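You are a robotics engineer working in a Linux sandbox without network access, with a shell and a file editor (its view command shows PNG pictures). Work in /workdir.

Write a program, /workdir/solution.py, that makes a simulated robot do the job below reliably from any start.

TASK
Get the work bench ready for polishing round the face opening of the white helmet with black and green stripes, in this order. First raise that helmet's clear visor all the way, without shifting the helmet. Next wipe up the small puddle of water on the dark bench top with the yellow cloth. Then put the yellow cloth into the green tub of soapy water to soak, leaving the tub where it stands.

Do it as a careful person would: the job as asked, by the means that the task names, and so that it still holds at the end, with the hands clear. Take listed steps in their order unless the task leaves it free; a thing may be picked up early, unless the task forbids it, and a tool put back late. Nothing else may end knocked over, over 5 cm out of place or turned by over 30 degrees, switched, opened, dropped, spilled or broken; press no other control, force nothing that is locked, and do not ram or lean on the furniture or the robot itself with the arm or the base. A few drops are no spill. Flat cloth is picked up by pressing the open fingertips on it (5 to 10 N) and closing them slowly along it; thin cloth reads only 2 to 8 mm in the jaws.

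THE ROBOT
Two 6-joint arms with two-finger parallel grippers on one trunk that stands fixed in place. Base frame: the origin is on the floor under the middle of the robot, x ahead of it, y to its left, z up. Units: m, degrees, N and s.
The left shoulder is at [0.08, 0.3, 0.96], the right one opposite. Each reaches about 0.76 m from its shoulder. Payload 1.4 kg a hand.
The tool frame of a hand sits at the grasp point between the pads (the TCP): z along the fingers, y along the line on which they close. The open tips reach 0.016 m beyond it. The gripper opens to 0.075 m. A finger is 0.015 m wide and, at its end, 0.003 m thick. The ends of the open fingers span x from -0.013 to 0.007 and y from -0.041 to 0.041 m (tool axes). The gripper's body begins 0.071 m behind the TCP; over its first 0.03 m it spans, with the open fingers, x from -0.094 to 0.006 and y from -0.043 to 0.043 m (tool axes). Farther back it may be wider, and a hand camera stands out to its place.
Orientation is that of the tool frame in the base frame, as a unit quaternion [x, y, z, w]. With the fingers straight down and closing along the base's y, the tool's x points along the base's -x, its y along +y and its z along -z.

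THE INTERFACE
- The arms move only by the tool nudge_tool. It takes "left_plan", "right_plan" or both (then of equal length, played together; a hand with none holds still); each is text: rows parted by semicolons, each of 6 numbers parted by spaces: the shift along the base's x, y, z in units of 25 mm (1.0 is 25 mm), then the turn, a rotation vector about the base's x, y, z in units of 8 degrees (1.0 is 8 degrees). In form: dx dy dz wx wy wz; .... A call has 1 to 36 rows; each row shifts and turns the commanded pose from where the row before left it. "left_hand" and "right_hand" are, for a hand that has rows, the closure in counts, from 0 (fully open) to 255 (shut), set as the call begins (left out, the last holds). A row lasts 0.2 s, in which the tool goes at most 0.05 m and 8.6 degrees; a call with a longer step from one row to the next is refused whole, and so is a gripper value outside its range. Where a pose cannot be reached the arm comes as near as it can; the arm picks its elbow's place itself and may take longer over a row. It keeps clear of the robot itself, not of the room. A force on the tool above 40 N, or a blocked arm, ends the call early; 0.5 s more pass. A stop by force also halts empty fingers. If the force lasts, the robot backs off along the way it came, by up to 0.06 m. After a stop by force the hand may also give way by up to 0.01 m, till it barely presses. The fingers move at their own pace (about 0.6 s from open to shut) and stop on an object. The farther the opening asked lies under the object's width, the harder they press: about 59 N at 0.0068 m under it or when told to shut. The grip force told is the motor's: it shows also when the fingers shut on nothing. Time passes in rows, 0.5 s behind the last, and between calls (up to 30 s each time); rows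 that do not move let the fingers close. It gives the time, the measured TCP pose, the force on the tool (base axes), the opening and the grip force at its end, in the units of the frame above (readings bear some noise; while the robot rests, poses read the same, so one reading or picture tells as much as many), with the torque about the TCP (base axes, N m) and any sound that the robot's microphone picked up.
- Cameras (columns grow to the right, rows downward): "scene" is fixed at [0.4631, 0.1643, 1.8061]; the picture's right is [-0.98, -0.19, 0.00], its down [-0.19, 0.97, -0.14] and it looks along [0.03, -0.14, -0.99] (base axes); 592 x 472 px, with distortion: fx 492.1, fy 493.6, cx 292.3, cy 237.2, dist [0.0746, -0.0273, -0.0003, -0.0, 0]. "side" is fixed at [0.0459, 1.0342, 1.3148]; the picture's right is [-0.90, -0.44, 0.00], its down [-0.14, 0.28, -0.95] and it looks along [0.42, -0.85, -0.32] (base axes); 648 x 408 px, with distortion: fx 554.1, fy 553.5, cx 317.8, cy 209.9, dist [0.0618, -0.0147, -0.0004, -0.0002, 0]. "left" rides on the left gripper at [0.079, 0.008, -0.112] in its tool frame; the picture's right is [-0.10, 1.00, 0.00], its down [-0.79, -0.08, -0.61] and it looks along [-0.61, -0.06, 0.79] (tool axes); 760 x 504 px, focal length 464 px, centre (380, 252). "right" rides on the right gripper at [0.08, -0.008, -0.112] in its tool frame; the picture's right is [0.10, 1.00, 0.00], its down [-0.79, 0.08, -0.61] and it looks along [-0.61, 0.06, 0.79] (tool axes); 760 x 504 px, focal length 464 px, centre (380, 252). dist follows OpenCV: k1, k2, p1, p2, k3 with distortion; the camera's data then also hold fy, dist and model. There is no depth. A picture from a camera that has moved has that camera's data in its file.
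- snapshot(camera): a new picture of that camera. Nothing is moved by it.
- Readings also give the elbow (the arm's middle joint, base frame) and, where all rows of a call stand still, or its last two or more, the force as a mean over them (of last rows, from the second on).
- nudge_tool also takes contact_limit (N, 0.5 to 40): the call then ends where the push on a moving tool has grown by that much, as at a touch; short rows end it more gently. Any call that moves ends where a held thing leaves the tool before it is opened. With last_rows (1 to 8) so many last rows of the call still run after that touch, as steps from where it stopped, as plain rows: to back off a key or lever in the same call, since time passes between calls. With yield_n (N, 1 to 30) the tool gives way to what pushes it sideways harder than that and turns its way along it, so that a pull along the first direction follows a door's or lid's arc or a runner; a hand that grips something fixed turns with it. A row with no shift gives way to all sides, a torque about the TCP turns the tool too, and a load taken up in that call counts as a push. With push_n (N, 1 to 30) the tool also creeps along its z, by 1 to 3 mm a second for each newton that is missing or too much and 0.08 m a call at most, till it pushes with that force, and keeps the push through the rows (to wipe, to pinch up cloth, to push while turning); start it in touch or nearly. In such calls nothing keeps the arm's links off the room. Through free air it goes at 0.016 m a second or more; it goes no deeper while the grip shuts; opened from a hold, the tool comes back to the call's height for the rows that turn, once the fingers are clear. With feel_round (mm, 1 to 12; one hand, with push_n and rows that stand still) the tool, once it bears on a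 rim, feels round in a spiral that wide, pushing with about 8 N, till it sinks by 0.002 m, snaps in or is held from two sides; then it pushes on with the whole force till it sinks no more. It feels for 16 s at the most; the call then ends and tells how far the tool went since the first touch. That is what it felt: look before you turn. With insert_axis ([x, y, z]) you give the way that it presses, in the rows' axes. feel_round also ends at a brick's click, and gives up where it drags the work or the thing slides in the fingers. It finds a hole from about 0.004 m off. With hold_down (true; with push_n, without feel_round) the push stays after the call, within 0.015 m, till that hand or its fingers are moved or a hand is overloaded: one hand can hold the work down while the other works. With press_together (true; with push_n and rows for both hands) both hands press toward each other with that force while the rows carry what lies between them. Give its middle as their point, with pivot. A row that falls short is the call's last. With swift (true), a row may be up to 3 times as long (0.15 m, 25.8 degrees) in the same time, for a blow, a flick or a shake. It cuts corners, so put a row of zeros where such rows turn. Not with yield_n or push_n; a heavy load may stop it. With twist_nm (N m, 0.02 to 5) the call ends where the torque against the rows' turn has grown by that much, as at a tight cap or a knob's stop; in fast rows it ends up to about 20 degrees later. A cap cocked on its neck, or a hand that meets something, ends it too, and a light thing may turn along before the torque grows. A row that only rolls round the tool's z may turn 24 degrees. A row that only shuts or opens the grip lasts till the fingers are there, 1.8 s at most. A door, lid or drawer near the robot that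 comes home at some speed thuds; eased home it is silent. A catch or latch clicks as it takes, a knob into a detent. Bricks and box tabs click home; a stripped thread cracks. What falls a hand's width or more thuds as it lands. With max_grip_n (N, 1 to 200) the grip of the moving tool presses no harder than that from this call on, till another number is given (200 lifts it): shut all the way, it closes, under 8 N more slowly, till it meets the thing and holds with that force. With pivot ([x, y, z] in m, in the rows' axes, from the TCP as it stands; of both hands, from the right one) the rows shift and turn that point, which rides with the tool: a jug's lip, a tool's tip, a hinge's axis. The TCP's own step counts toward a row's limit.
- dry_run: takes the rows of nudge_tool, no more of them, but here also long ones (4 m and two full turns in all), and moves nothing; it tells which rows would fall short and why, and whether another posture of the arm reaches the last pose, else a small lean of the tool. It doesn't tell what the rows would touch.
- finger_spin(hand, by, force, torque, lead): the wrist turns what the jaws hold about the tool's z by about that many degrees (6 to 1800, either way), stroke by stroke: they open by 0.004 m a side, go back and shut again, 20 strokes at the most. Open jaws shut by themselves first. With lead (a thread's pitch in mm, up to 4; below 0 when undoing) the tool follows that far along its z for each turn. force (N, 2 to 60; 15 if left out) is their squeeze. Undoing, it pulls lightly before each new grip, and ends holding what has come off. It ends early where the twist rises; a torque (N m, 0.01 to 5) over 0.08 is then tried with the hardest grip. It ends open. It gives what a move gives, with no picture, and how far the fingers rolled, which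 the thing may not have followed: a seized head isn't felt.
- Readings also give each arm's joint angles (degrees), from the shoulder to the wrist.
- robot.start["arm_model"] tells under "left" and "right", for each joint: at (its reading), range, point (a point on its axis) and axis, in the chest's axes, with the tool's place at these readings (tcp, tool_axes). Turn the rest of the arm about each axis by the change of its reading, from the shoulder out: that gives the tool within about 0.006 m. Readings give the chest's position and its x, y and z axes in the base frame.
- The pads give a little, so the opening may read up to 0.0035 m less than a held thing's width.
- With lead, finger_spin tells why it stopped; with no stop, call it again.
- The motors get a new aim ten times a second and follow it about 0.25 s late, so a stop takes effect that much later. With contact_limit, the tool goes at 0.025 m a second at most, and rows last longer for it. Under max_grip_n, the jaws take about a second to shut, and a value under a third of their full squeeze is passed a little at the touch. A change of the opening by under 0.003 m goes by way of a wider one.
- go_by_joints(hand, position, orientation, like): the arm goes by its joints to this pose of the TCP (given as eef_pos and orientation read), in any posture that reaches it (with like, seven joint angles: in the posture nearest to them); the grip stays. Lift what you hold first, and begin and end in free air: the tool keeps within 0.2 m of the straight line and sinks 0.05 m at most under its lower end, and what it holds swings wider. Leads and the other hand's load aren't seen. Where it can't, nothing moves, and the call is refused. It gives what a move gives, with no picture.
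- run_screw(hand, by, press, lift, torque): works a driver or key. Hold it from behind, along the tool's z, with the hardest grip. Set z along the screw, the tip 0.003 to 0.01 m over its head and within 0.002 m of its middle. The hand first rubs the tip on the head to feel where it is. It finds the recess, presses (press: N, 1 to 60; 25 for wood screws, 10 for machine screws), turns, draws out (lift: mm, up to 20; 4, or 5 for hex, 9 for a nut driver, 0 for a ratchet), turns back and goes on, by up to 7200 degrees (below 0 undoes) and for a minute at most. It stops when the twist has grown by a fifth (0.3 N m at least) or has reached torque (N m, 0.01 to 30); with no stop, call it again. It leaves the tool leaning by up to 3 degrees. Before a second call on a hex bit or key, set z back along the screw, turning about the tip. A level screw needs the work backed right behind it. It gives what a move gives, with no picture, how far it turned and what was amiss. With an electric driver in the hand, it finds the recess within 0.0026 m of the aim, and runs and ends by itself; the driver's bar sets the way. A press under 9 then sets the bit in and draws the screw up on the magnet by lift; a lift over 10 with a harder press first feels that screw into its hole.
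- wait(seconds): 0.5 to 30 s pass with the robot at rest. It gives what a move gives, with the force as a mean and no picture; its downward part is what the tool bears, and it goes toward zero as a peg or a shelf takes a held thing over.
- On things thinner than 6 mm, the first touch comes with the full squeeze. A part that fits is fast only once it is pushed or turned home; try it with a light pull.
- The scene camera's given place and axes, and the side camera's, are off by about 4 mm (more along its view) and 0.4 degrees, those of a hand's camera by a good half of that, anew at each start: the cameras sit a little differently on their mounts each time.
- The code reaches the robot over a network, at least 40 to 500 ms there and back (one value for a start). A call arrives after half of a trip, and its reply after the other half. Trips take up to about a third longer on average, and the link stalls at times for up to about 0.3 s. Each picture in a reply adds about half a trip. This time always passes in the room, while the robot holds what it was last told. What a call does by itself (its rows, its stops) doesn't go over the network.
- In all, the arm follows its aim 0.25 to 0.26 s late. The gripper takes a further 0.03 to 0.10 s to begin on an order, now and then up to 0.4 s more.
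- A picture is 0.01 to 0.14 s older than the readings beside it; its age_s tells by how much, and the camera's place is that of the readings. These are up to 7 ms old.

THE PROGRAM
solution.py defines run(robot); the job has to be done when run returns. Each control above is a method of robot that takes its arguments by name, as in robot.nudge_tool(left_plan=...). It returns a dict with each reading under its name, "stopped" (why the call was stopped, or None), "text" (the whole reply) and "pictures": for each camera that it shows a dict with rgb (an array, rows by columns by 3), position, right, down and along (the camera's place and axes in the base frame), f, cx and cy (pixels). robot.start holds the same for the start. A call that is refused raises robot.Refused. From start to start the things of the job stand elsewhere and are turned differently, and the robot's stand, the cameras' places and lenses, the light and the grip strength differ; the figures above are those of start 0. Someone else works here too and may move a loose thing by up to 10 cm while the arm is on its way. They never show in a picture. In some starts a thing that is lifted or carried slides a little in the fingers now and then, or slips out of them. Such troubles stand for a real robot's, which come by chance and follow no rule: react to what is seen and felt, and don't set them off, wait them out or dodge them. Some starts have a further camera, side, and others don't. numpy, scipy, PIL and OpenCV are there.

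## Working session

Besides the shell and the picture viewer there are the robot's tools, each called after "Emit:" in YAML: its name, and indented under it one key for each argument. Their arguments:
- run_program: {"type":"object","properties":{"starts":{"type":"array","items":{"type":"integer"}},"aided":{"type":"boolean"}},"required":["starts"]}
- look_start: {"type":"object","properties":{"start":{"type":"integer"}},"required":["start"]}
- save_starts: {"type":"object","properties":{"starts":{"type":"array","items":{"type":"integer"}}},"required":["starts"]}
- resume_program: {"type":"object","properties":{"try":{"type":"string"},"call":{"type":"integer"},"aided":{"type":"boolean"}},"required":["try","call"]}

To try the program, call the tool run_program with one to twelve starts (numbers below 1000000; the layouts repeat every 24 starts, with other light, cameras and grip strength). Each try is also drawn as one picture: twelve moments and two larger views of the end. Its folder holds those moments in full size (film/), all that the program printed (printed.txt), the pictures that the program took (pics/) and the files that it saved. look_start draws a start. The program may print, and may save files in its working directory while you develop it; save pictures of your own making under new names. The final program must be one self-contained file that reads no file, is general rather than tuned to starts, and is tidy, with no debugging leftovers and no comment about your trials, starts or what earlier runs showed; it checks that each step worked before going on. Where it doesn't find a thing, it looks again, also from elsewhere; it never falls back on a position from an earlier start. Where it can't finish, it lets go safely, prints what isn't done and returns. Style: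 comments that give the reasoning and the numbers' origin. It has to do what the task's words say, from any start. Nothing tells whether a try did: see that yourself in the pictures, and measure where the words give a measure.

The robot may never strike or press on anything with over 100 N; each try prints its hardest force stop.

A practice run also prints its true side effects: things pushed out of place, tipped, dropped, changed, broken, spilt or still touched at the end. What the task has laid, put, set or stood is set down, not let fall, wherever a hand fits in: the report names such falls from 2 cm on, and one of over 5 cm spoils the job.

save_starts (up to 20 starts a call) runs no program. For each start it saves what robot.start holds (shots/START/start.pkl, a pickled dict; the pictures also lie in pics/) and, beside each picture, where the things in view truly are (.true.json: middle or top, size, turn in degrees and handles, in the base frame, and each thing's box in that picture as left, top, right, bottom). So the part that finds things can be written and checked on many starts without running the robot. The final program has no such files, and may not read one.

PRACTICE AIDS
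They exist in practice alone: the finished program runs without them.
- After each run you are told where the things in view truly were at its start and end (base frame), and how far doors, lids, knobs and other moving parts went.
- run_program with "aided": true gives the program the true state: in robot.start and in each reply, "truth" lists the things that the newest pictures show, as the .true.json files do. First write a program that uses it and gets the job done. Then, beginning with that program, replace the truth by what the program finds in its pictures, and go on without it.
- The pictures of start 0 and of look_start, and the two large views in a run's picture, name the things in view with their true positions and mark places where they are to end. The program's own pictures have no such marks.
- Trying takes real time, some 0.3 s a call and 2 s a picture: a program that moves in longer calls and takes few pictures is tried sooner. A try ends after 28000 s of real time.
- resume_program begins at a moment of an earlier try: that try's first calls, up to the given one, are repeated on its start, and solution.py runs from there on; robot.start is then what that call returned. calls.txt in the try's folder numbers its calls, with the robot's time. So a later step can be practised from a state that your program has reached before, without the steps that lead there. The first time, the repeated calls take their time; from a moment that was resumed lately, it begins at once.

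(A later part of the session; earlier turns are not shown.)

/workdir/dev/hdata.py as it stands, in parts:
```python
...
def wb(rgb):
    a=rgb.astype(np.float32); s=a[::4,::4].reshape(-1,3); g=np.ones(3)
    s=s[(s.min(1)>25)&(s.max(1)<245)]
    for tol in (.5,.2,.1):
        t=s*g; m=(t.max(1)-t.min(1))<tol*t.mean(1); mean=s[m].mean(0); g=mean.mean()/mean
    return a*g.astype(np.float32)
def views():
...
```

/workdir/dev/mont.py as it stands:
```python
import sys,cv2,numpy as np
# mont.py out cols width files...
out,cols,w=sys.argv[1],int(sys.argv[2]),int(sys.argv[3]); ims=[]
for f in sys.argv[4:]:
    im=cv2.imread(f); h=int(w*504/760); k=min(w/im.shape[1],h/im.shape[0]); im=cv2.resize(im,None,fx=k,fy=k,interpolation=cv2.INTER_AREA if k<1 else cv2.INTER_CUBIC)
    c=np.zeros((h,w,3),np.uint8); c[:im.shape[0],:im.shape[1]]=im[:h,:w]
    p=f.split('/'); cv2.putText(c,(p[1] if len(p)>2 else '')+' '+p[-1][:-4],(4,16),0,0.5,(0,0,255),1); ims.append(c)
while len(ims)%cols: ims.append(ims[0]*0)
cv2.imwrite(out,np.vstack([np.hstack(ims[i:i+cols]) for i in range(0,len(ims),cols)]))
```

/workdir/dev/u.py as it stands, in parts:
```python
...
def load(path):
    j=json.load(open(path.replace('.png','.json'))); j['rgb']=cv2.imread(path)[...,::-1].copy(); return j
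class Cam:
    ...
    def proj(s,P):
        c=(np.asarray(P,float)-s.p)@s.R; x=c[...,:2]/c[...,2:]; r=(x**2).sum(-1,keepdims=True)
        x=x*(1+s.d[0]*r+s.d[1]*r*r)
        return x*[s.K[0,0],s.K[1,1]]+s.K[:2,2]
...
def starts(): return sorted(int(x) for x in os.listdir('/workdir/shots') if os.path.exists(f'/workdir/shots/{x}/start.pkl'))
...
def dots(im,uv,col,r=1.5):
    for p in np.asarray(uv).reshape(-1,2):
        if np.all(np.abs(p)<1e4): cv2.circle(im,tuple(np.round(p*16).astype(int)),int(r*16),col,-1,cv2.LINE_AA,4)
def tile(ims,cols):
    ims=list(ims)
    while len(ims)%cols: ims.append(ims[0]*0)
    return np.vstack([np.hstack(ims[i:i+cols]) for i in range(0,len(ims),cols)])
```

View /workdir/dev/z.png

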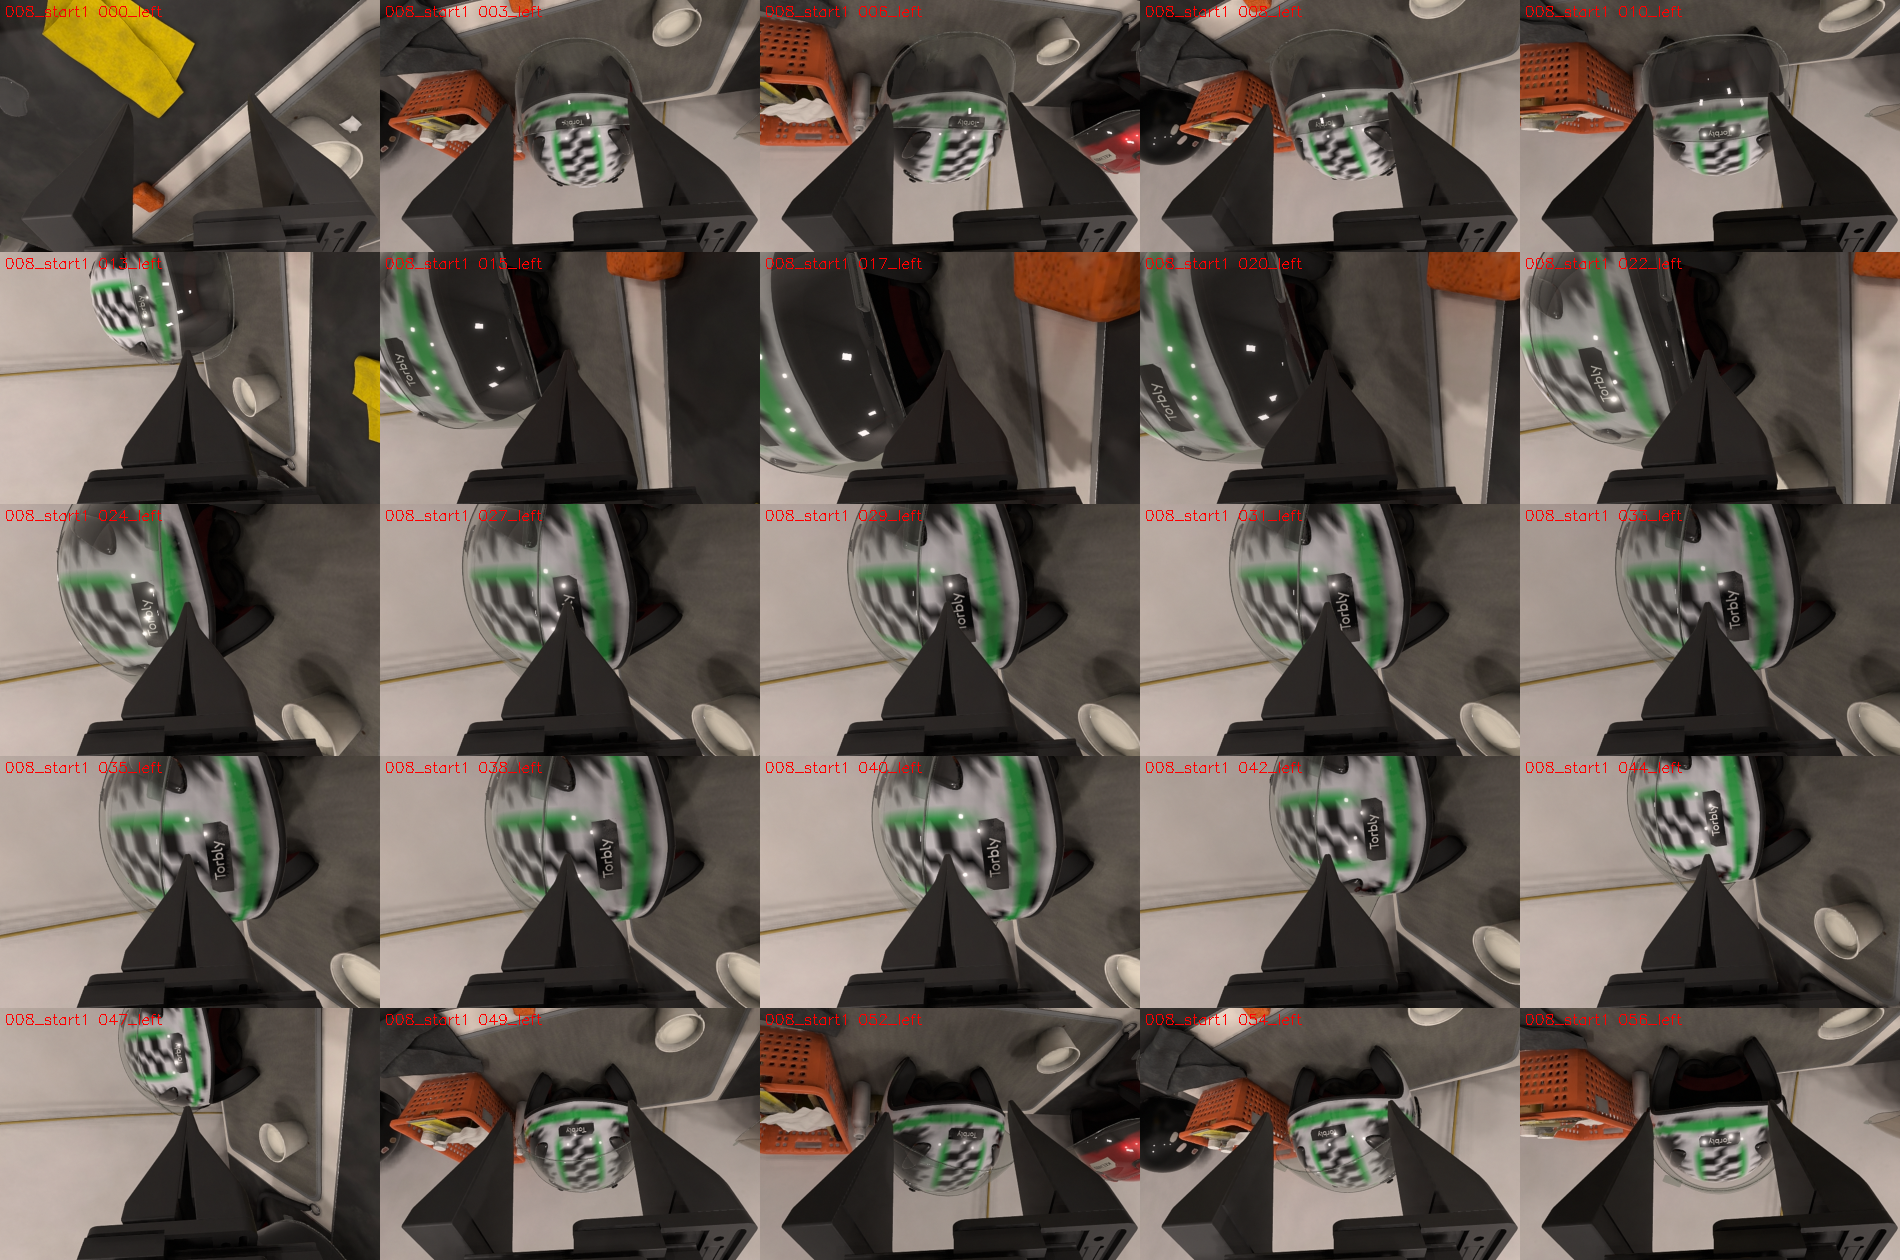

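```bash
cd /workdir/dev; cat > t5.py <<'E'
from u import *
ims=[]
for s in starts():
    st=pickle.load(open(f'/workdir/shots/{s}/start.pkl','rb'))
    out=[s]
    for h in ('left','right'):
        c=Cam(st['pictures'][h]); p=np.array(st[h+'_eef_pos']); R=Rot.from_quat(st[h+'_orientation']).as_matrix()
        out+=[c.rgb.shape[:2],round(c.K[0,0],1),(c.p-p)@R,c.R[:,2]@R]
    print(*out, st['pictures']['scene']['rgb'].shape, st['left_eef_pos'],st['right_eef_pos'])
print(st.keys()); print(st['text'][:1500])
E
python t5.py; python mont.py z.png 2 760 ../runs/008_start1/pics/010_left.png ../runs/008_start1/pics/013_left.png  ../runs/008_start1/pics/015_left.png ../runs/008_start1/pics/038_left.png
```

```text
0 (504, 760) 463.7 [ 0.079   0.007  -0.1116] [-0.6082 -0.0588  0.7916] (504, 760) 463.7 [ 0.0794 -0.0088 -0.1122] [-0.6082  0.0594  0.7916] (472, 592, 3) [0.3967, 0.2996, 0.8852] [0.3982, -0.3029, 0.8844]
1 (504, 760) 463.7 [ 0.0788  0.0076 -0.1118] [-0.6105 -0.0593  0.7898] (504, 760) 463.7 [ 0.0789 -0.0085 -0.112 ] [-0.6107  0.0611  0.7895] (472, 592, 3) [0.1869, 0.6264, 0.8827] [0.3962, -0.3005, 0.8845]
2 (504, 760) 463.7 [ 0.079   0.0087 -0.1118] [-0.6109 -0.0616  0.7893] (504, 760) 463.7 [ 0.078  -0.0076 -0.1124] [-0.6102  0.0593  0.7901] (472, 592, 3) [0.3969, 0.2991, 0.8851] [0.3982, -0.2977, 0.8843]
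3 (504, 760) 463.7 [ 0.0785  0.0074 -0.1121] [-0.6084 -0.0585  0.7915] (504, 760) 463.7 [ 0.079  -0.0089 -0.1124] [-0.6078  0.0605  0.7918] (472, 592, 3) [0.3961, 0.2996, 0.8862] [0.3967, -0.3005, 0.8847]
5 (504, 760) 463.7 [ 0.0802  0.007  -0.112 ] [-0.6094 -0.0597  0.7906] (504, 760) 463.7 [ 0.0804 -0.0081 -0.1126] [-0.6089  0.0592  0.791 ] (472, 592, 3) [0.3975, 0.3007, 0.8857] [0.3976, -0.3025, 0.8843]
6 (504, 760) 463.7 [ 0.0796  0.0085 -0.1118] [-0.609  -0.0601  0.7909] (504, 760) 463.7 [ 0.079  -0.007  -0.1122] [-0.6088  0.0593  0.7911] (472, 592, 3) [0.1877, 0.6264, 0.8928] [0.3982, -0.3005, 0.8847]
7 (504, 760) 463.7 [ 0.0783  0.008  -0.1117] [-0.6067 -0.0607  0.7926] (504, 760) 463.7 [ 0.0783 -0.0081 -0.112 ] [-0.6081  0.0579  0.7917] (472, 592, 3) [0.3977, 0.3005, 0.8861] [0.3077, -0.3026, 0.8849]
8 (504, 760) 463.7 [ 0.0789  0.0079 -0.1116] [-0.6083 -0.0607  0.7914] (504, 760) 463.7 [ 0.0792 -0.0086 -0.1127] [-0.6073  0.0596  0.7923] (472, 592, 3) [0.3961, 0.2983, 0.886] [0.3069, -0.3002, 0.8849]
9 (504, 760) 463.7 [ 0.0796  0.0067 -0.1115] [-0.6081 -0.0605  0.7916] (504, 760) 463.7 [ 0.0815 -0.0087 -0.1116] [-0.6093  0.059   0.7908] (472, 592, 3) [0.3977, 0.2996, 0.8848] [0.3985, -0.301, 0.8844]
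10 (504, 760) 463.7 [ 0.0801  0.0084 -0.1117] [-0.6101 -0.0602  0.79  ] (504, 760) 463.7 [ 0.0796 -0.007  -0.1125] [-0.609   0.0592  0.791 ] (472, 592, 3) [0.3983, 0.301, 0.8856] [0.3972, -0.3017, 0.8843]
11 (504, 760) 463.7 [ 0.079   0.0087 -0.112 ] [-0.6093 -0.0586  0.7908] (504, 760) 463.7 [ 0.0781 -0.0074 -0.1125] [-0.6085  0.0605  0.7912] (472, 592, 3) [0.3976, 0.2982, 0.8869] [0.3997, -0.3009, 0.8862]
12 (504, 760) 463.7 [ 0.08    0.0085 -0.1115] [-0.6088 -0.0605  0.791 ] (504, 760) 463.7 [ 0.0797 -0.0072 -0.1126] [-0.6093  0.0607  0.7906] (472, 592, 3) [0.3968, 0.302, 0.8854] [0.3983, -0.2998, 0.8843]
13 (504, 760) 463.7 [ 0.0803  0.0081 -0.1118] [-0.6099 -0.058   0.7904] (504, 760) 463.7 [ 0.0795 -0.0066 -0.1122] [-0.6088  0.0597  0.791 ] (472, 592, 3) [0.1876, 0.6267, 0.8835] [0.3984, -0.3008, 0.8845]
14 (504, 760) 463.7 [ 0.0803  0.0079 -0.112 ] [-0.608  -0.0599  0.7917] (504, 760) 463.7 [ 0.0807 -0.0073 -0.1122] [-0.6081  0.0602  0.7915] (472, 592, 3) [0.3982, 0.2998, 0.8851] [0.3978, -0.2994, 0.8843]
15 (504, 760) 463.7 [ 0.0801  0.007  -0.1119] [-0.6087 -0.0575  0.7913] (504, 760) 463.7 [ 0.0804 -0.008  -0.1123] [-0.6088  0.061   0.791 ] (472, 592, 3) [0.4004, 0.2993, 0.8894] [0.3979, -0.3012, 0.8845]
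17 (504, 760) 463.7 [ 0.0801  0.0085 -0.1117] [-0.6096 -0.0604  0.7904] (504, 760) 463.7 [ 0.0793 -0.0067 -0.1122] [-0.6092  0.0591  0.7908] (472, 592, 3) [0.3996, 0.297, 0.8847] [0.3963, -0.297, 0.8839]
18 (504, 760) 463.7 [ 0.0787  0.0083 -0.1117] [-0.6072 -0.06    0.7923] (504, 760) 463.7 [ 0.0787 -0.0075 -0.1122] [-0.6081  0.0582  0.7917] (472, 592, 3) [0.1888, 0.6245, 0.8796] [0.3987, -0.3004, 0.8845]
19 (504, 760) 463.7 [ 0.0804  0.0079 -0.1117] [-0.6083 -0.0595  0.7915] (504, 760) 463.7 [ 0.0799 -0.0069 -0.112 ] [-0.61    0.0598  0.7901] (472, 592, 3) [0.3975, 0.2977, 0.8854] [0.3988, -0.2981, 0.8845]
20 (504, 760) 463.7 [ 0.0801  0.0081 -0.1118] [-0.6092 -0.0594  0.7908] (504, 760) 463.7 [ 0.0795 -0.007  -0.1121] [-0.6092  0.06    0.7907] (472, 592, 3) [0.3937, 0.3033, 0.8896] [0.3973, -0.3014, 0.8844]
21 (504, 760) 463.7 [ 0.0804  0.0085 -0.1117] [-0.6082 -0.059   0.7916] (504, 760) 463.7 [ 0.0797 -0.0071 -0.1121] [-0.6088  0.0606  0.791 ] (472, 592, 3) [0.3981, 0.2997, 0.8849] [0.3963, -0.3026, 0.8843]
dict_keys(['stopped', 'text', 'clock', 'left_eef_pos', 'left_orientation', 'left_force', 'left_wrist_torque', 'left_finger_gap', 'left_grasp_force', 'left_joint angles', 'left_elbow', 'right_eef_pos', 'right_orientation', 'right_force', 'right_wrist_torque', 'right_finger_gap', 'right_grasp_force', 'right_joint angles', 'right_elbow', 'chest position', 'chest axes', 'pictures', 'arm_model'])
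clock: 0.0
left_eef_pos: [0.3981, 0.2997, 0.8849]
left_orientation: [0.005, 1.0, 0.003, 0.003]
left_force: [0.1, -1.2, -0.1]
left_wrist_torque: [0.03, -0.03, 0.01]
left_finger_gap: 0.0748
left_grasp_force: 0.1
left_joint angles: [0.3, 26.6, 0.0, 93.3, 59.7, 90.4, -0.3]
left_elbow: [0.1964, 0.2996, 1.1955]
right_eef_pos: [0.3963, -0.3026, 0.8843]
right_orientation: [0.0, 1.0, -0.003, -0.002]
right_force: [-0.4, 0.2, -0.1]
right_wrist_torque: [0.01, -0.02, 0.03]
right_finger_gap: 0.0749
right_grasp_force: 0.0
right_joint angles: [-0.3, 26.8, 0.0, 93.3, 60.0, 90.3, -0.3]
right_elbow: [0.1989, -0.302, 1.1966]
chest position: [0.0, -0.0, 0.96]
chest axes: [[1.0, 0.0, 0.0], [0.0, 1.0, 0.0], [0.0, 0.0, 1.0]]
```

View /workdir/dev/z.png

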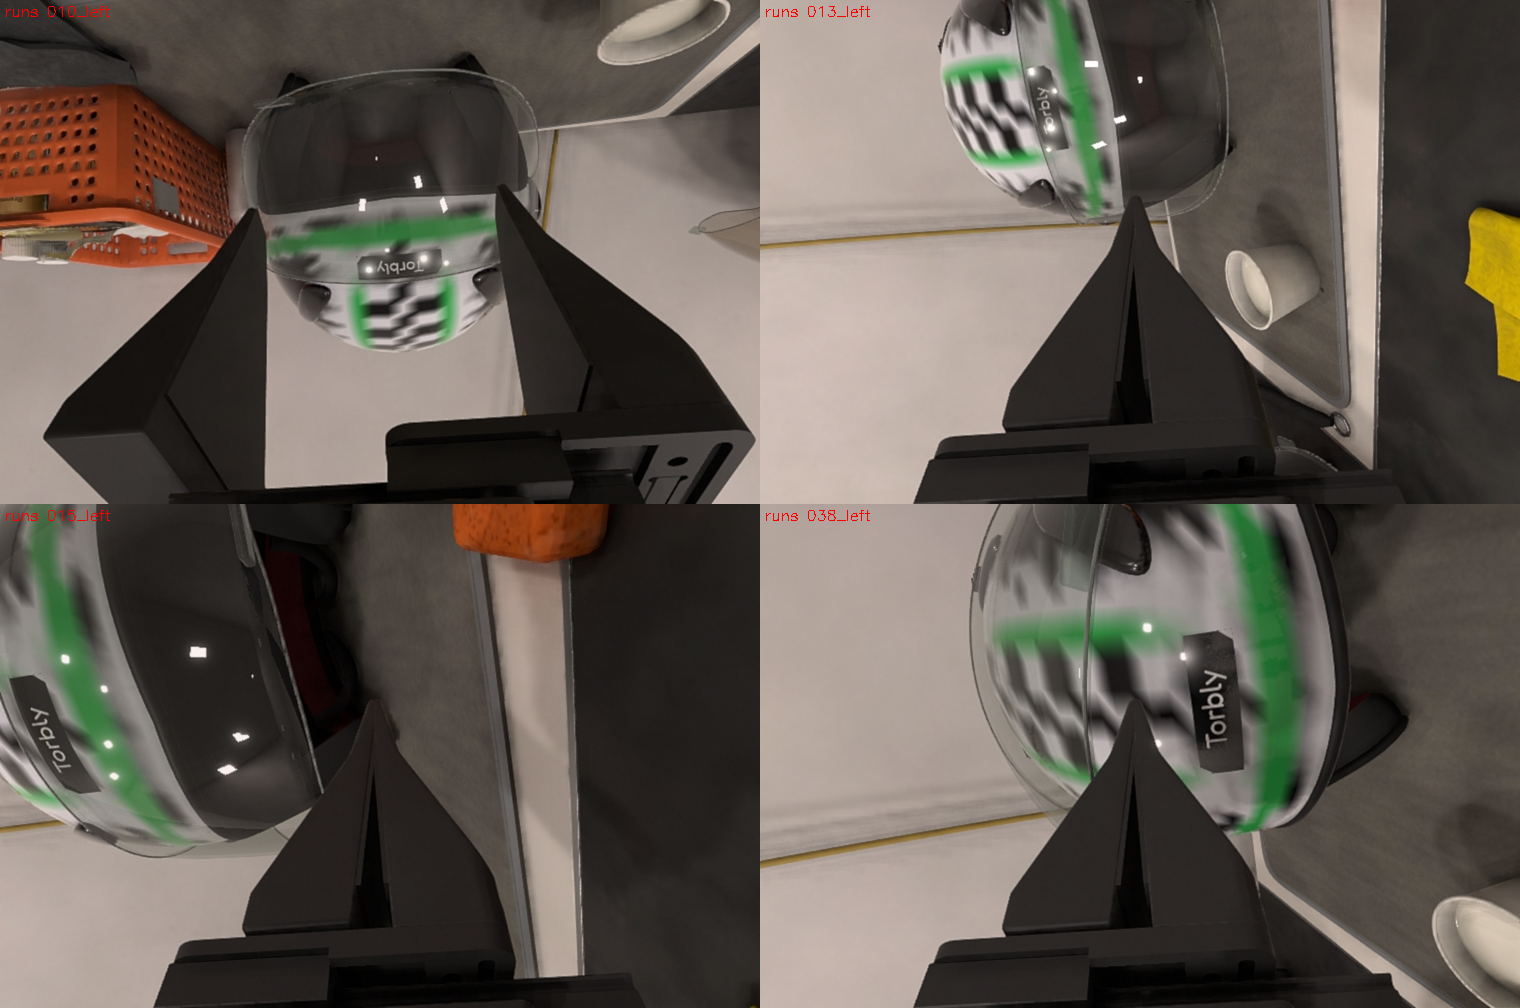

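```bash
cd /workdir/dev; cat > ba.py <<'E'
from hdata import *
from scipy.optimize import least_squares
from scipy.ndimage import map_coordinates, gaussian_filter
SHUT=[(366,195),(386,195),(400,250),(492,360),(520,430),(520,465),(635,465),(650,504),(150,504),(178,432),(240,425),(248,385),(345,255)]
OPEN=[(246,207),(270,210),(270,490),(380,485),(385,420),(520,410),(494,182),(508,182),(560,240),(685,335),(760,440),(760,504),(100,504),(40,435),(195,275)]
ST=3.
PH=np.arange(0,136,ST); PS=np.arange(-84,85,ST)
phi,psi=np.meshgrid(np.radians(PH),np.radians(PS),indexing='ij')
D=np.stack([np.cos(psi)*np.cos(phi),np.sin(psi),np.cos(psi)*np.sin(phi)],-1).reshape(-1,3)
x,y,z=D.T
BAS=np.c_[x*z,x**4,z**4,y**4,x*y*y,z*y*y]
def surf(s):
    ax=s[:3]; P=D/np.linalg.norm(D/ax,axis=-1,keepdims=True); N=P/ax**2; N/=np.linalg.norm(N,axis=-1,keepdims=True)
    P=P+[s[3],0,s[4]]
    if len(s)>5: P=P+D*(BAS[:,:len(s)-5]@s[5:])[:,None]
    return P,N
def prep(v):
    a=wb(v['cam'].rgb); c=v['cam']; dist=np.linalg.norm(c.p-v['o'])-.11
    L=a.mean(2); G=np.clip(a[...,1]-(a[...,0]+a[...,2])/2,0,None)
    v['pxmm']=c.K[0,0]/dist/1000
    v['F']=np.dstack([L,G*1.5]); m=np.ones(L.shape,np.uint8)
    if v['hand']:
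        shut=v['tag'] not in('before','after'); cv2.fillPoly(m,[np.array(SHUT if shut else OPEN)],0); m=cv2.erode(m,np.ones((21,21),np.uint8))
    v['m']=m; v['x']=np.zeros(6); v['B']={}
def blur(v,mm):
    if mm not in v['B']:
        F=v['F']; s=mm*v['pxmm']
        if v['hand']: F=cv2.medianBlur(F,5)
        v['B']={mm:cv2.GaussianBlur(F,(0,0),max(s,.3))}
    return v['B'][mm]
def world(v,x,P):
    W=v['o']+P@v['R'].T; c=v['tcp'] if v['hand'] else v['cam'].p
    return c+(W-c)@Rot.from_rotvec(x[3:]).as_matrix().T+x[:3]
def samp(F,uv):
    uv=uv.astype(np.float32); return np.stack([map_coordinates(F[...,k],[uv[:,1],uv[:,0]],order=1,mode='nearest') for k in range(2)],-1)
def vis(v,x,P,N):
    W=world(v,x,P); uv=v['cam'].proj(W); d=v['cam'].p-W; d/=np.linalg.norm(d,axis=1)[:,None]
    n=world(v,x,P+N)-W; f=(d*n).sum(1); h,w=v['m'].shape
    ok=(f>.35)&(uv[:,0]>3)&(uv[:,0]<w-4)&(uv[:,1]>3)&(uv[:,1]<h-4)
    i=np.clip(uv.astype(int),0,[w-1,h-1]); return ok&(v['m'][i[:,1],i[:,0]]>0),f
def gain(I,T,N,w):
    # I ~ (g.N4)*T + offset
    A=np.c_[N,np.ones(len(N))]
    M=np.r_[np.c_[A*T[:,:1],np.ones(len(N))],np.c_[A*T[:,1:],np.zeros(len(N))]]; ww=np.r_[w,w]
    b=np.r_[I[:,0],I[:,1]]
    g=np.linalg.solve((M.T*ww)@M+np.diag([.5,.5,.5,0,.5]),(M.T*ww)@b); return (A@g[:4]).clip(30),g[4]
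def sig(v): return np.r_[[.006]*3,[np.radians(3)]*3] if v['hand'] else np.r_[[.004]*3,[np.radians(.4)]*3]
def fitview(v,T,Wt,P,N,mm,it=4,search=False):
    F=blur(v,mm); x=v['x'].copy()
    if search:
        best=(-9,x); c=v['cam']
        for a in np.arange(-7,7.1,1):
            for b in np.arange(-7,7.1,1):
                xx=np.r_[0,0,0,c.R@np.radians([a,b,0])*1.6]; ok,f=vis(v,xx,P,N); ok&=Wt>0
                if ok.sum()<60: continue
                I=samp(F,c.proj(world(v,xx,P[ok]))); I=I-I.mean(0); t=T[ok]-T[ok].mean(0)
                sc=(I*t).sum()/np.sqrt((I*I).sum()*(t*t).sum())-.001*(a*a+b*b)
                if sc>best[0]: best=(sc,xx)
        x=best[1]
    for k in range(it):
        ok,f=vis(v,x,P,N); ok&=Wt>0
        if ok.sum()<60: v['ok']=False; return
        w=(Wt*f*np.cos(psi.ravel()))[ok]; get=lambda x: samp(F,v['cam'].proj(world(v,x,P[ok])))
        I=get(x); g,o=gain(I,T[ok],N[ok],w); r=(I-[o,0])/g[:,None]-T[ok]
        w=w/(1+(r*r).sum(1)/.15**2)
        J=np.stack([((get(x+e)-get(x-e))/g[:,None]).ravel()/2/e.sum() for e in np.diag([.0005]*3+[.002]*3)],1); ww=np.repeat(w,2)/.25**2
        x=x-np.linalg.solve((J.T*ww)@J+np.diag(sig(v)**-2),(J.T*ww)@r.ravel()+x/sig(v)**2)
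    v.update(x=x,ok=True,sel=ok,w=w,U=(I-[o,0])/g[:,None],g=g,rms=np.sqrt((w*(r*r).sum(1)).sum()/w.sum()))
if __name__=='__main__':
    V=[v for v in views()]
    for v in V: prep(v)
    s=np.array([.142,.120,.135,0,0,0,0,0,0,0,0]); P,N=surf(s)
    valid=((phi>np.radians(2))).ravel()
    # first texture from fixed cams
    S=np.zeros((len(P),2)); Wt=np.zeros(len(P))
    for v in V:
        if v['name'] in('1scene','3scene','7scene','9scene','10scene','12scene','13scene','0side','5side','1side'):
            ok,f=vis(v,v['x'],P,N); I=samp(blur(v,2),v['cam'].proj(world(v,v['x'],P))); I/=np.percentile(I[ok,0],92); S+=I*(ok*f**2)[:,None]; Wt+=ok*f**2
    T=S/(Wt[:,None]+1e-6); Wt=(Wt>.1)*valid*1.
    for rnd in range(14):
        mm=4 if rnd<2 else 2.5
        for v in V: fitview(v,T,Wt,P,N,mm,search=(rnd==0 and v['hand']) or (rnd==4 and v['hand'] and v.get('rms',1)>.11),it=4 if rnd<5 else 2)
        G=[v for v in V if v['ok']]; lim=np.percentile([v['rms'] for v in G],85); G=[v for v in G if v['rms']<lim]
        # joint step on the shape, poses eliminated
        if rnd>=2:
            ns=len(s); H=np.diag(np.r_[[.01]*5,[.004]*6]**-2.); b=H@(s-np.r_[.142,.12,.135,np.zeros(8)])
            dP=[surf(s+e)[0] for e in np.eye(ns)*.0005]
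            for v in G:
                if not v['exact']: continue
                F=blur(v,mm); ok=v['sel']; x=v['x']; get=lambda x,P: samp(F,v['cam'].proj(world(v,x,P[ok])))/v['g'][:,None]
                I=get(x,P); r=(v['U']-T[ok]).ravel(); ww=np.repeat(v['w'],2)/.25**2
                Jp=np.stack([(get(x+e,P)-I).ravel()/e.sum() for e in np.diag([.0005]*3+[.002]*3)],1); Js=np.stack([(get(x,p)-I).ravel()/.0005 for p in dP],1)
                A=(Jp.T*ww)@Jp+np.diag(sig(v)**-2); Bm=(Js.T*ww)@Jp; K=Bm@np.linalg.inv(A)
                H+=(Js.T*ww)@Js-K@Bm.T; b+=(Js.T*ww)@r-K@((Jp.T*ww)@r+x/sig(v)**2)
            s=s-np.linalg.solve(H,b); P,N=surf(s)
            for v in G: fitview(v,T,Wt,P,N,mm,it=2)
        S=np.zeros((len(P),2)); W2=np.zeros(len(P))
        for v in G:
            if not v['ok']: continue
            ok,f=vis(v,v['x'],P,N); I=samp(blur(v,mm),v['cam'].proj(world(v,v['x'],P)))
            g,o=gain(I[v['sel']],T[v['sel']],N[v['sel']],v['w']); gg=np.full(len(P),np.median(g)); gg[v['sel']]=g
            U=(I-[o,0])/gg[:,None]; w=ok*f**3*min(v['pxmm'],1)/(1+((U-T)**2).sum(1)/.25**2); S+=U*w[:,None]; W2+=w
        T=S/(W2[:,None]+1e-6); Wt=(W2>.2)*valid*1.
        print(rnd,len(G),np.mean([v['rms'] for v in G]).round(4),(s*1000).round(1),flush=True)
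    pickle.dump(dict(s=s,T=T,Wt=Wt,W2=W2,X={v['name']:(v['x'],v.get('rms'),v['ok']) for v in V}),open('ba.pkl','wb'))
    im=np.stack([T[:,0]-T[:,1]*.4,T[:,0]+T[:,1]*.4,T[:,0]-T[:,1]*.4],-1).reshape(*phi.shape,3)[::-1]
    cv2.imwrite('z.png',cv2.resize(np.clip(im*230,0,255).astype(np.uint8),None,fx=14,fy=14,interpolation=cv2.INTER_NEAREST))
    for v in V:
        if v['ok'] and v['exact']: print(v['name'],v['sel'].sum(),round(v['rms'],3),(v['x'][:3]*1000).round(1),np.degrees(v['x'][3:]).round(1))
E
time python ba.py
```

```text
0 112 0.0847 [142. 120. 135.   0.   0.   0.   0.   0.   0.   0.   0.]
1 112 0.0597 [142. 120. 135.   0.   0.   0.   0.   0.   0.   0.   0.]
2 112 0.0664 [140.4 123.3 135.2   0.7   2.3  -0.7   1.2   0.5  -1.9   2.7  -2.5]
3 112 0.0567 [140.2 123.9 135.3   1.3   3.7  -1.2   0.9   0.3  -1.2   4.4  -2.8]
4 112 0.0564 [139.7 124.  135.8   1.7   4.7  -1.3   1.   -0.3  -0.1   4.8  -2.9]
5 112 0.0566 [139.4 124.  136.1   2.    5.3  -1.4   1.   -0.8   0.8   4.6  -2.9]
6 112 0.0569 [139.3 124.2 136.3   2.4   5.7  -1.5   1.   -1.1   1.2   4.2  -3. ]
7 112 0.0574 [139.1 124.4 136.5   2.6   6.1  -1.5   1.   -1.3   1.5   3.9  -3.2]
8 112 0.0578 [138.9 124.5 136.7   2.9   6.3  -1.6   1.   -1.5   1.6   3.7  -3.2]
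9 112 0.0583 [138.7 124.7 136.8   3.    6.4  -1.7   1.1  -1.7   1.6   3.5  -3.3]
10 112 0.0587 [138.7 124.8 136.8   3.2   6.5  -1.7   1.   -1.7   1.7   3.3  -3.3]
11 112 0.0592 [138.6 124.9 136.9   3.4   6.5  -1.7   1.   -1.8   1.7   3.2  -3.2]
12 112 0.0597 [138.5 124.8 137.    3.5   6.6  -1.8   1.1  -1.9   1.8   3.2  -3.1]
13 112 0.0601 [138.2 124.9 137.2   3.6   6.7  -1.9   1.4  -2.3   1.7   3.2  -3.2]
0scene 1226 0.053 [-0.4  1.  -1. ] [-0.1  0.3  0.2]
0side 1241 0.046 [-0.3  1.2  0.1] [0.  0.1 0.3]
1scene 1469 0.051 [ 1.4 -0.6  2.6] [ 0.1 -0.  -0.1]
1side 1210 0.061 [-0.1 -0.1 -2.3] [ 0.3 -0.2 -0.1]
2scene 1455 0.044 [-1.5 -0.3 -1.1] [-0.2  0.4  0. ]
2side 1143 0.142 [-1.7  0.9 -1. ] [-0.3  0.2 -0. ]
3scene 1309 0.057 [ 1.6 -1.8  0.5] [-0.1  0.2 -0.3]
3side 1280 0.052 [0.5 2.9 0.3] [0.4 0.2 0.3]
5scene 327 0.061 [-0.7  2.1 -0. ] [ 0.3 -0.   0.1]
5side 1221 0.048 [-1.   1.2 -0.4] [0.2 0.1 0.2]
6scene 1283 0.053 [ 0.1 -0.9  1. ] [ 0.1 -0.   0.2]
6side 1121 0.065 [-0.4 -1.6 -0.8] [ 0.1 -0.   0.2]
7scene 1298 0.057 [-0.7 -0.8 -1. ] [0.1 0.1 0.1]
7side 569 0.08 [-0.1  0.4 -0.5] [-0.1  0.   0. ]
8scene 1337 0.054 [-2.8 -1.9  2.7] [-0.1  0.2 -0.1]
8side 658 0.057 [0.6 0.3 0.1] [ 0.   0.  -0.1]
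9scene 1407 0.053 [1.  0.2 0.2] [-0.  -0.1  0.1]
9side 1232 0.052 [ 0.6  1.4 -0.2] [0.  0.1 0.2]
10scene 1419 0.053 [-0.7 -0.1  2.8] [-0.   0.3 -0. ]
10side 1228 0.055 [-0.5  0.1  0.2] [-0.1  0.2  0.3]
11scene 1439 0.051 [0.8 0.8 1.3] [-0.1 -0.1  0.1]
11side 1277 0.049 [-1.9  2.5 -0.7] [0.  0.2 0.2]
12scene 1386 0.051 [ 1.7 -1.5 -3.5] [-0.3  0.3  0.1]
12side 878 0.055 [-0.1 -0.2 -1.5] [-0.2 -0.   0. ]
13scene 1369 0.055 [ 3.7  0.1 -0.6] [-0.4 -0.2 -0. ]
13side 571 0.074 [-0.2 -0.4 -1. ] [-0.1 -0.1  0.1]
14scene 1394 0.046 [ 2.2 -0.2  0. ] [-0.1 -0.2 -0.2]
14side 986 0.049 [ 1.1 -0.4 -2.6] [-0.4 -0.  -0.2]
15scene 1366 0.054 [0.4 1.9 1. ] [0.  0.1 0. ]
15side 1253 0.046 [-1.5  2.  -1.1] [0.3 0.3 0.2]
17scene 1565 0.047 [-1.4 -2.4  2.1] [-0.2  0.2 -0.2]
17side 1176 0.058 [ 0.1  0.9 -0.9] [0.1 0.1 0.1]
18scene 961 0.049 [ 0.2 -1.   2.8] [ 0.2 -0.1  0. ]
18side 685 0.058 [ 0.5  0.  -1.8] [-0.2 -0.2 -0. ]
19scene 1245 0.056 [ 3.8  0.5 -1.9] [-0.1  0.2  0.1]
19side 1219 0.052 [ 0.8  0.1 -2.3] [0.2 0.2 0.2]
20scene 1337 0.055 [ 2.9  1.1 -3.3] [-0.   0.5  0.1]
20side 667 0.055 [-0.2 -0.7 -2.7] [-0.3 -0.   0. ]
21scene 1288 0.057 [ 4.5 -2.3 -1.7] [-0.5  0.1 -0.1]
21side 1105 0.05 [ 0.2 -2.5 -3.1] [-0.5 -0.  -0. ]
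008_start1_0before 704 0.062 [-0.   5.8  4. ] [ 2.5 -2.3  2.3]
008_start1_1before 641 0.067 [2.8 4.1 3.4] [ 1.3 -4.   1.7]
008_start1_2before 562 0.067 [-5.5  7.6  3.9] [ 2.8 -1.5  2.4]
008_start1_3before 479 0.068 [-0.9  3.4  7.2] [ 1.7 -3.6  2.3]
008_start1_4far 517 0.069 [-7.   2.4  5.7] [ 2.8 -1.8  2.9]
008_start1_5pre 300 0.056 [-6.2  2.1  8.3] [ 2.7 -3.7  2.9]
008_start1_6in 138 0.054 [-8.1  0.2  9.8] [ 2.5 -3.4  2.7]
008_start1_7lift30 256 0.055 [-7.   3.2 12. ] [ 2.5 -3.7  2.5]
008_start1_8lift45 375 0.066 [-7.2  3.4 13. ] [ 2.  -3.2  3. ]
008_start12_0before 531 0.065 [ 6.5 -0.8 -1.4] [ 3.   0.7 -0.6]
008_start12_1far 152 0.069 [ 1.7 -0.5 -0.9] [1.8 0.5 1. ]
008_start12_2pre 134 0.065 [-0.2 -1.7 -4.3] [ 2.7  0.6 -0.6]
008_start12_3in 79 0.065 [ 0.2 -3.4 -4. ] [ 2.1  1.4 -1. ]
008_start12_4lift30 103 0.063 [-0.2 -3.3 -2.2] [ 2.9  0.4 -0.6]
008_start12_5lift45 137 0.069 [ 1.5 -4.1 -0.8] [ 3.   0.3 -0.6]
008_start13_0before 754 0.062 [-0.3  2.9  1.2] [ 1.3 -1.9 -2.4]
008_start13_1before 645 0.071 [ 0.7  1.5 -0.9] [-0.5 -0.9 -1.8]
008_start13_2before 668 0.068 [-3.7  6.2  3.2] [ 2.7 -2.2 -2.1]
008_start13_3before 489 0.069 [0.2 1.2 3.5] [ 1.6 -1.1 -1.4]
008_start13_4far 453 0.069 [-4.7 -1.5  4.2] [ 4.3 -1.  -1.2]
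008_start13_5pre 242 0.055 [-3.3 -1.4  3.2] [ 4.4 -1.9 -0.5]
008_start13_6in 142 0.058 [-3.8 -0.6  6.5] [ 3.1 -1.5  0.7]
008_start13_7lift30 216 0.056 [-3.4 -0.5  7.1] [ 4.  -2.1 -0.1]
008_start13_8lift45 338 0.065 [-3.7 -0.7  8.6] [ 3.6 -1.5 -0.6]
008_start3_0before 561 0.064 [ 2.4  0.8 -7.5] [-2.5  3.2  1.8]
008_start3_1far 454 0.068 [ 4.5  0.7 -5.8] [-2.7  4.1  1. ]
008_start3_2pre 333 0.069 [  2.4   0.6 -10.9] [-3.3  4.   0.7]
008_start3_3in 258 0.058 [  4.    0.2 -11.6] [-2.9  3.6  0.1]
008_start3_4lift30 309 0.067 [ 3.8 -0.5 -8.8] [-3.2  3.6  0.9]
008_start3_5lift45 338 0.065 [ 4.8 -0.1 -7.3] [-3.3  3.5  1.3]
real	2m35.416s
user	2m26.420s
sys	0m8.472s
```

View /workdir/dev/z.png

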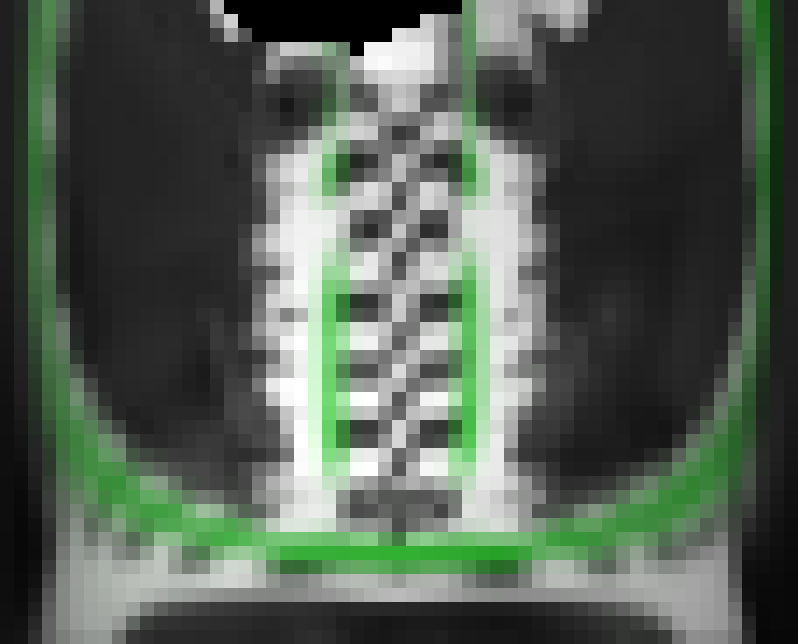

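```bash
cd /workdir/dev; cat > ba2.py <<'E'
from ba import *
d=pickle.load(open('ba.pkl','rb')); V=views()
for v in V: prep(v); v['x']=d['X'][v['name']][0]
s0=d['s']; P0,_=surf(s0); T=d['T']; Wt=d['Wt']
use=(Wt>0)&(np.abs(psi.ravel())<1.2)
s=least_squares(lambda s:((surf(s)[0]-P0)[use]).ravel(),s0[:5]).x; print(s)
s=np.round(s,3); P,N=surf(s); valid=((phi>np.radians(2))).ravel()
for rnd in range(4):
    mm=2.5
    for v in V: fitview(v,T,Wt,P,N,mm,it=3)
    G=[v for v in V if v['ok']]; lim=np.percentile([v['rms'] for v in G],93); G=[v for v in G if v['rms']<lim]
    S=np.zeros((len(P),2)); W2=np.zeros(len(P))
    for v in G:
        ok,f=vis(v,v['x'],P,N); I=samp(blur(v,mm),v['cam'].proj(world(v,v['x'],P)))
        g,o=gain(I[v['sel']],T[v['sel']],N[v['sel']],v['w']); gg=np.full(len(P),np.median(g)); gg[v['sel']]=g
        U=(I-[o,0])/gg[:,None]; w=ok*f**3*min(v['pxmm'],1)/(1+((U-T)**2).sum(1)/.25**2); S+=U*w[:,None]; W2+=w
    T=S/(W2[:,None]+1e-6); Wt=(W2>.2)*valid*1.
    print(rnd,np.mean([v['rms'] for v in G]))
pickle.dump(dict(s=s,T=T,Wt=Wt,W2=W2,X={v['name']:(v['x'],v.get('rms'),v['ok']) for v in V}),open('ba2.pkl','wb'))
print(np.mean([v['x'] for v in V if not v['hand']],0))
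E
time python ba2.py
cat > t6.py <<'E'
from ba import *
d=pickle.load(open('ba2.pkl','rb')); V=[v for v in views() if v['hand']]
for v in V: v['x']=d['X'][v['name']][0]
a=np.radians(np.linspace(-70,70,29)); E=np.c_[.202*np.cos(a)**.8,.122*np.sin(a),np.full(len(a),-.034)]
ims=[]
for v in [v for v in V if v['name'].startswith(('008_start1_','008_start13_')) and v['name'].split('_')[2] in('0before','1before','3before','4far','5pre','8lift45','9lift60','15lift78','17back','19far2','20after','23after')][:16]:
    im=v['cam'].rgb[...,::-1].copy(); im=(255*(im/255.)**.7).astype(np.uint8)
    dots(im,v['cam'].proj(world(v,v['x'],E@Rot.from_euler('y',-(v['visor']-19.8),degrees=True).as_matrix().T)),(0,0,255),1.3)
    cv2.putText(im,v['name'],(102,12),0,.45,(0,0,255)); ims.append(im[:400,100:570])
cv2.imwrite('z.png',tile(ims,4))
E
python t6.py
```

```text
[0.1393 0.1255 0.1346 0.0036 0.0067]
0 0.0617737589170541
1 0.061962737768866544
2 0.06239566428251328
3 0.06281803894216846
[ 0.0006 -0.0001 -0.0006 -0.0014  0.0014  0.0005]
real	0m42.996s
user	0m29.313s
sys	0m12.743s
```

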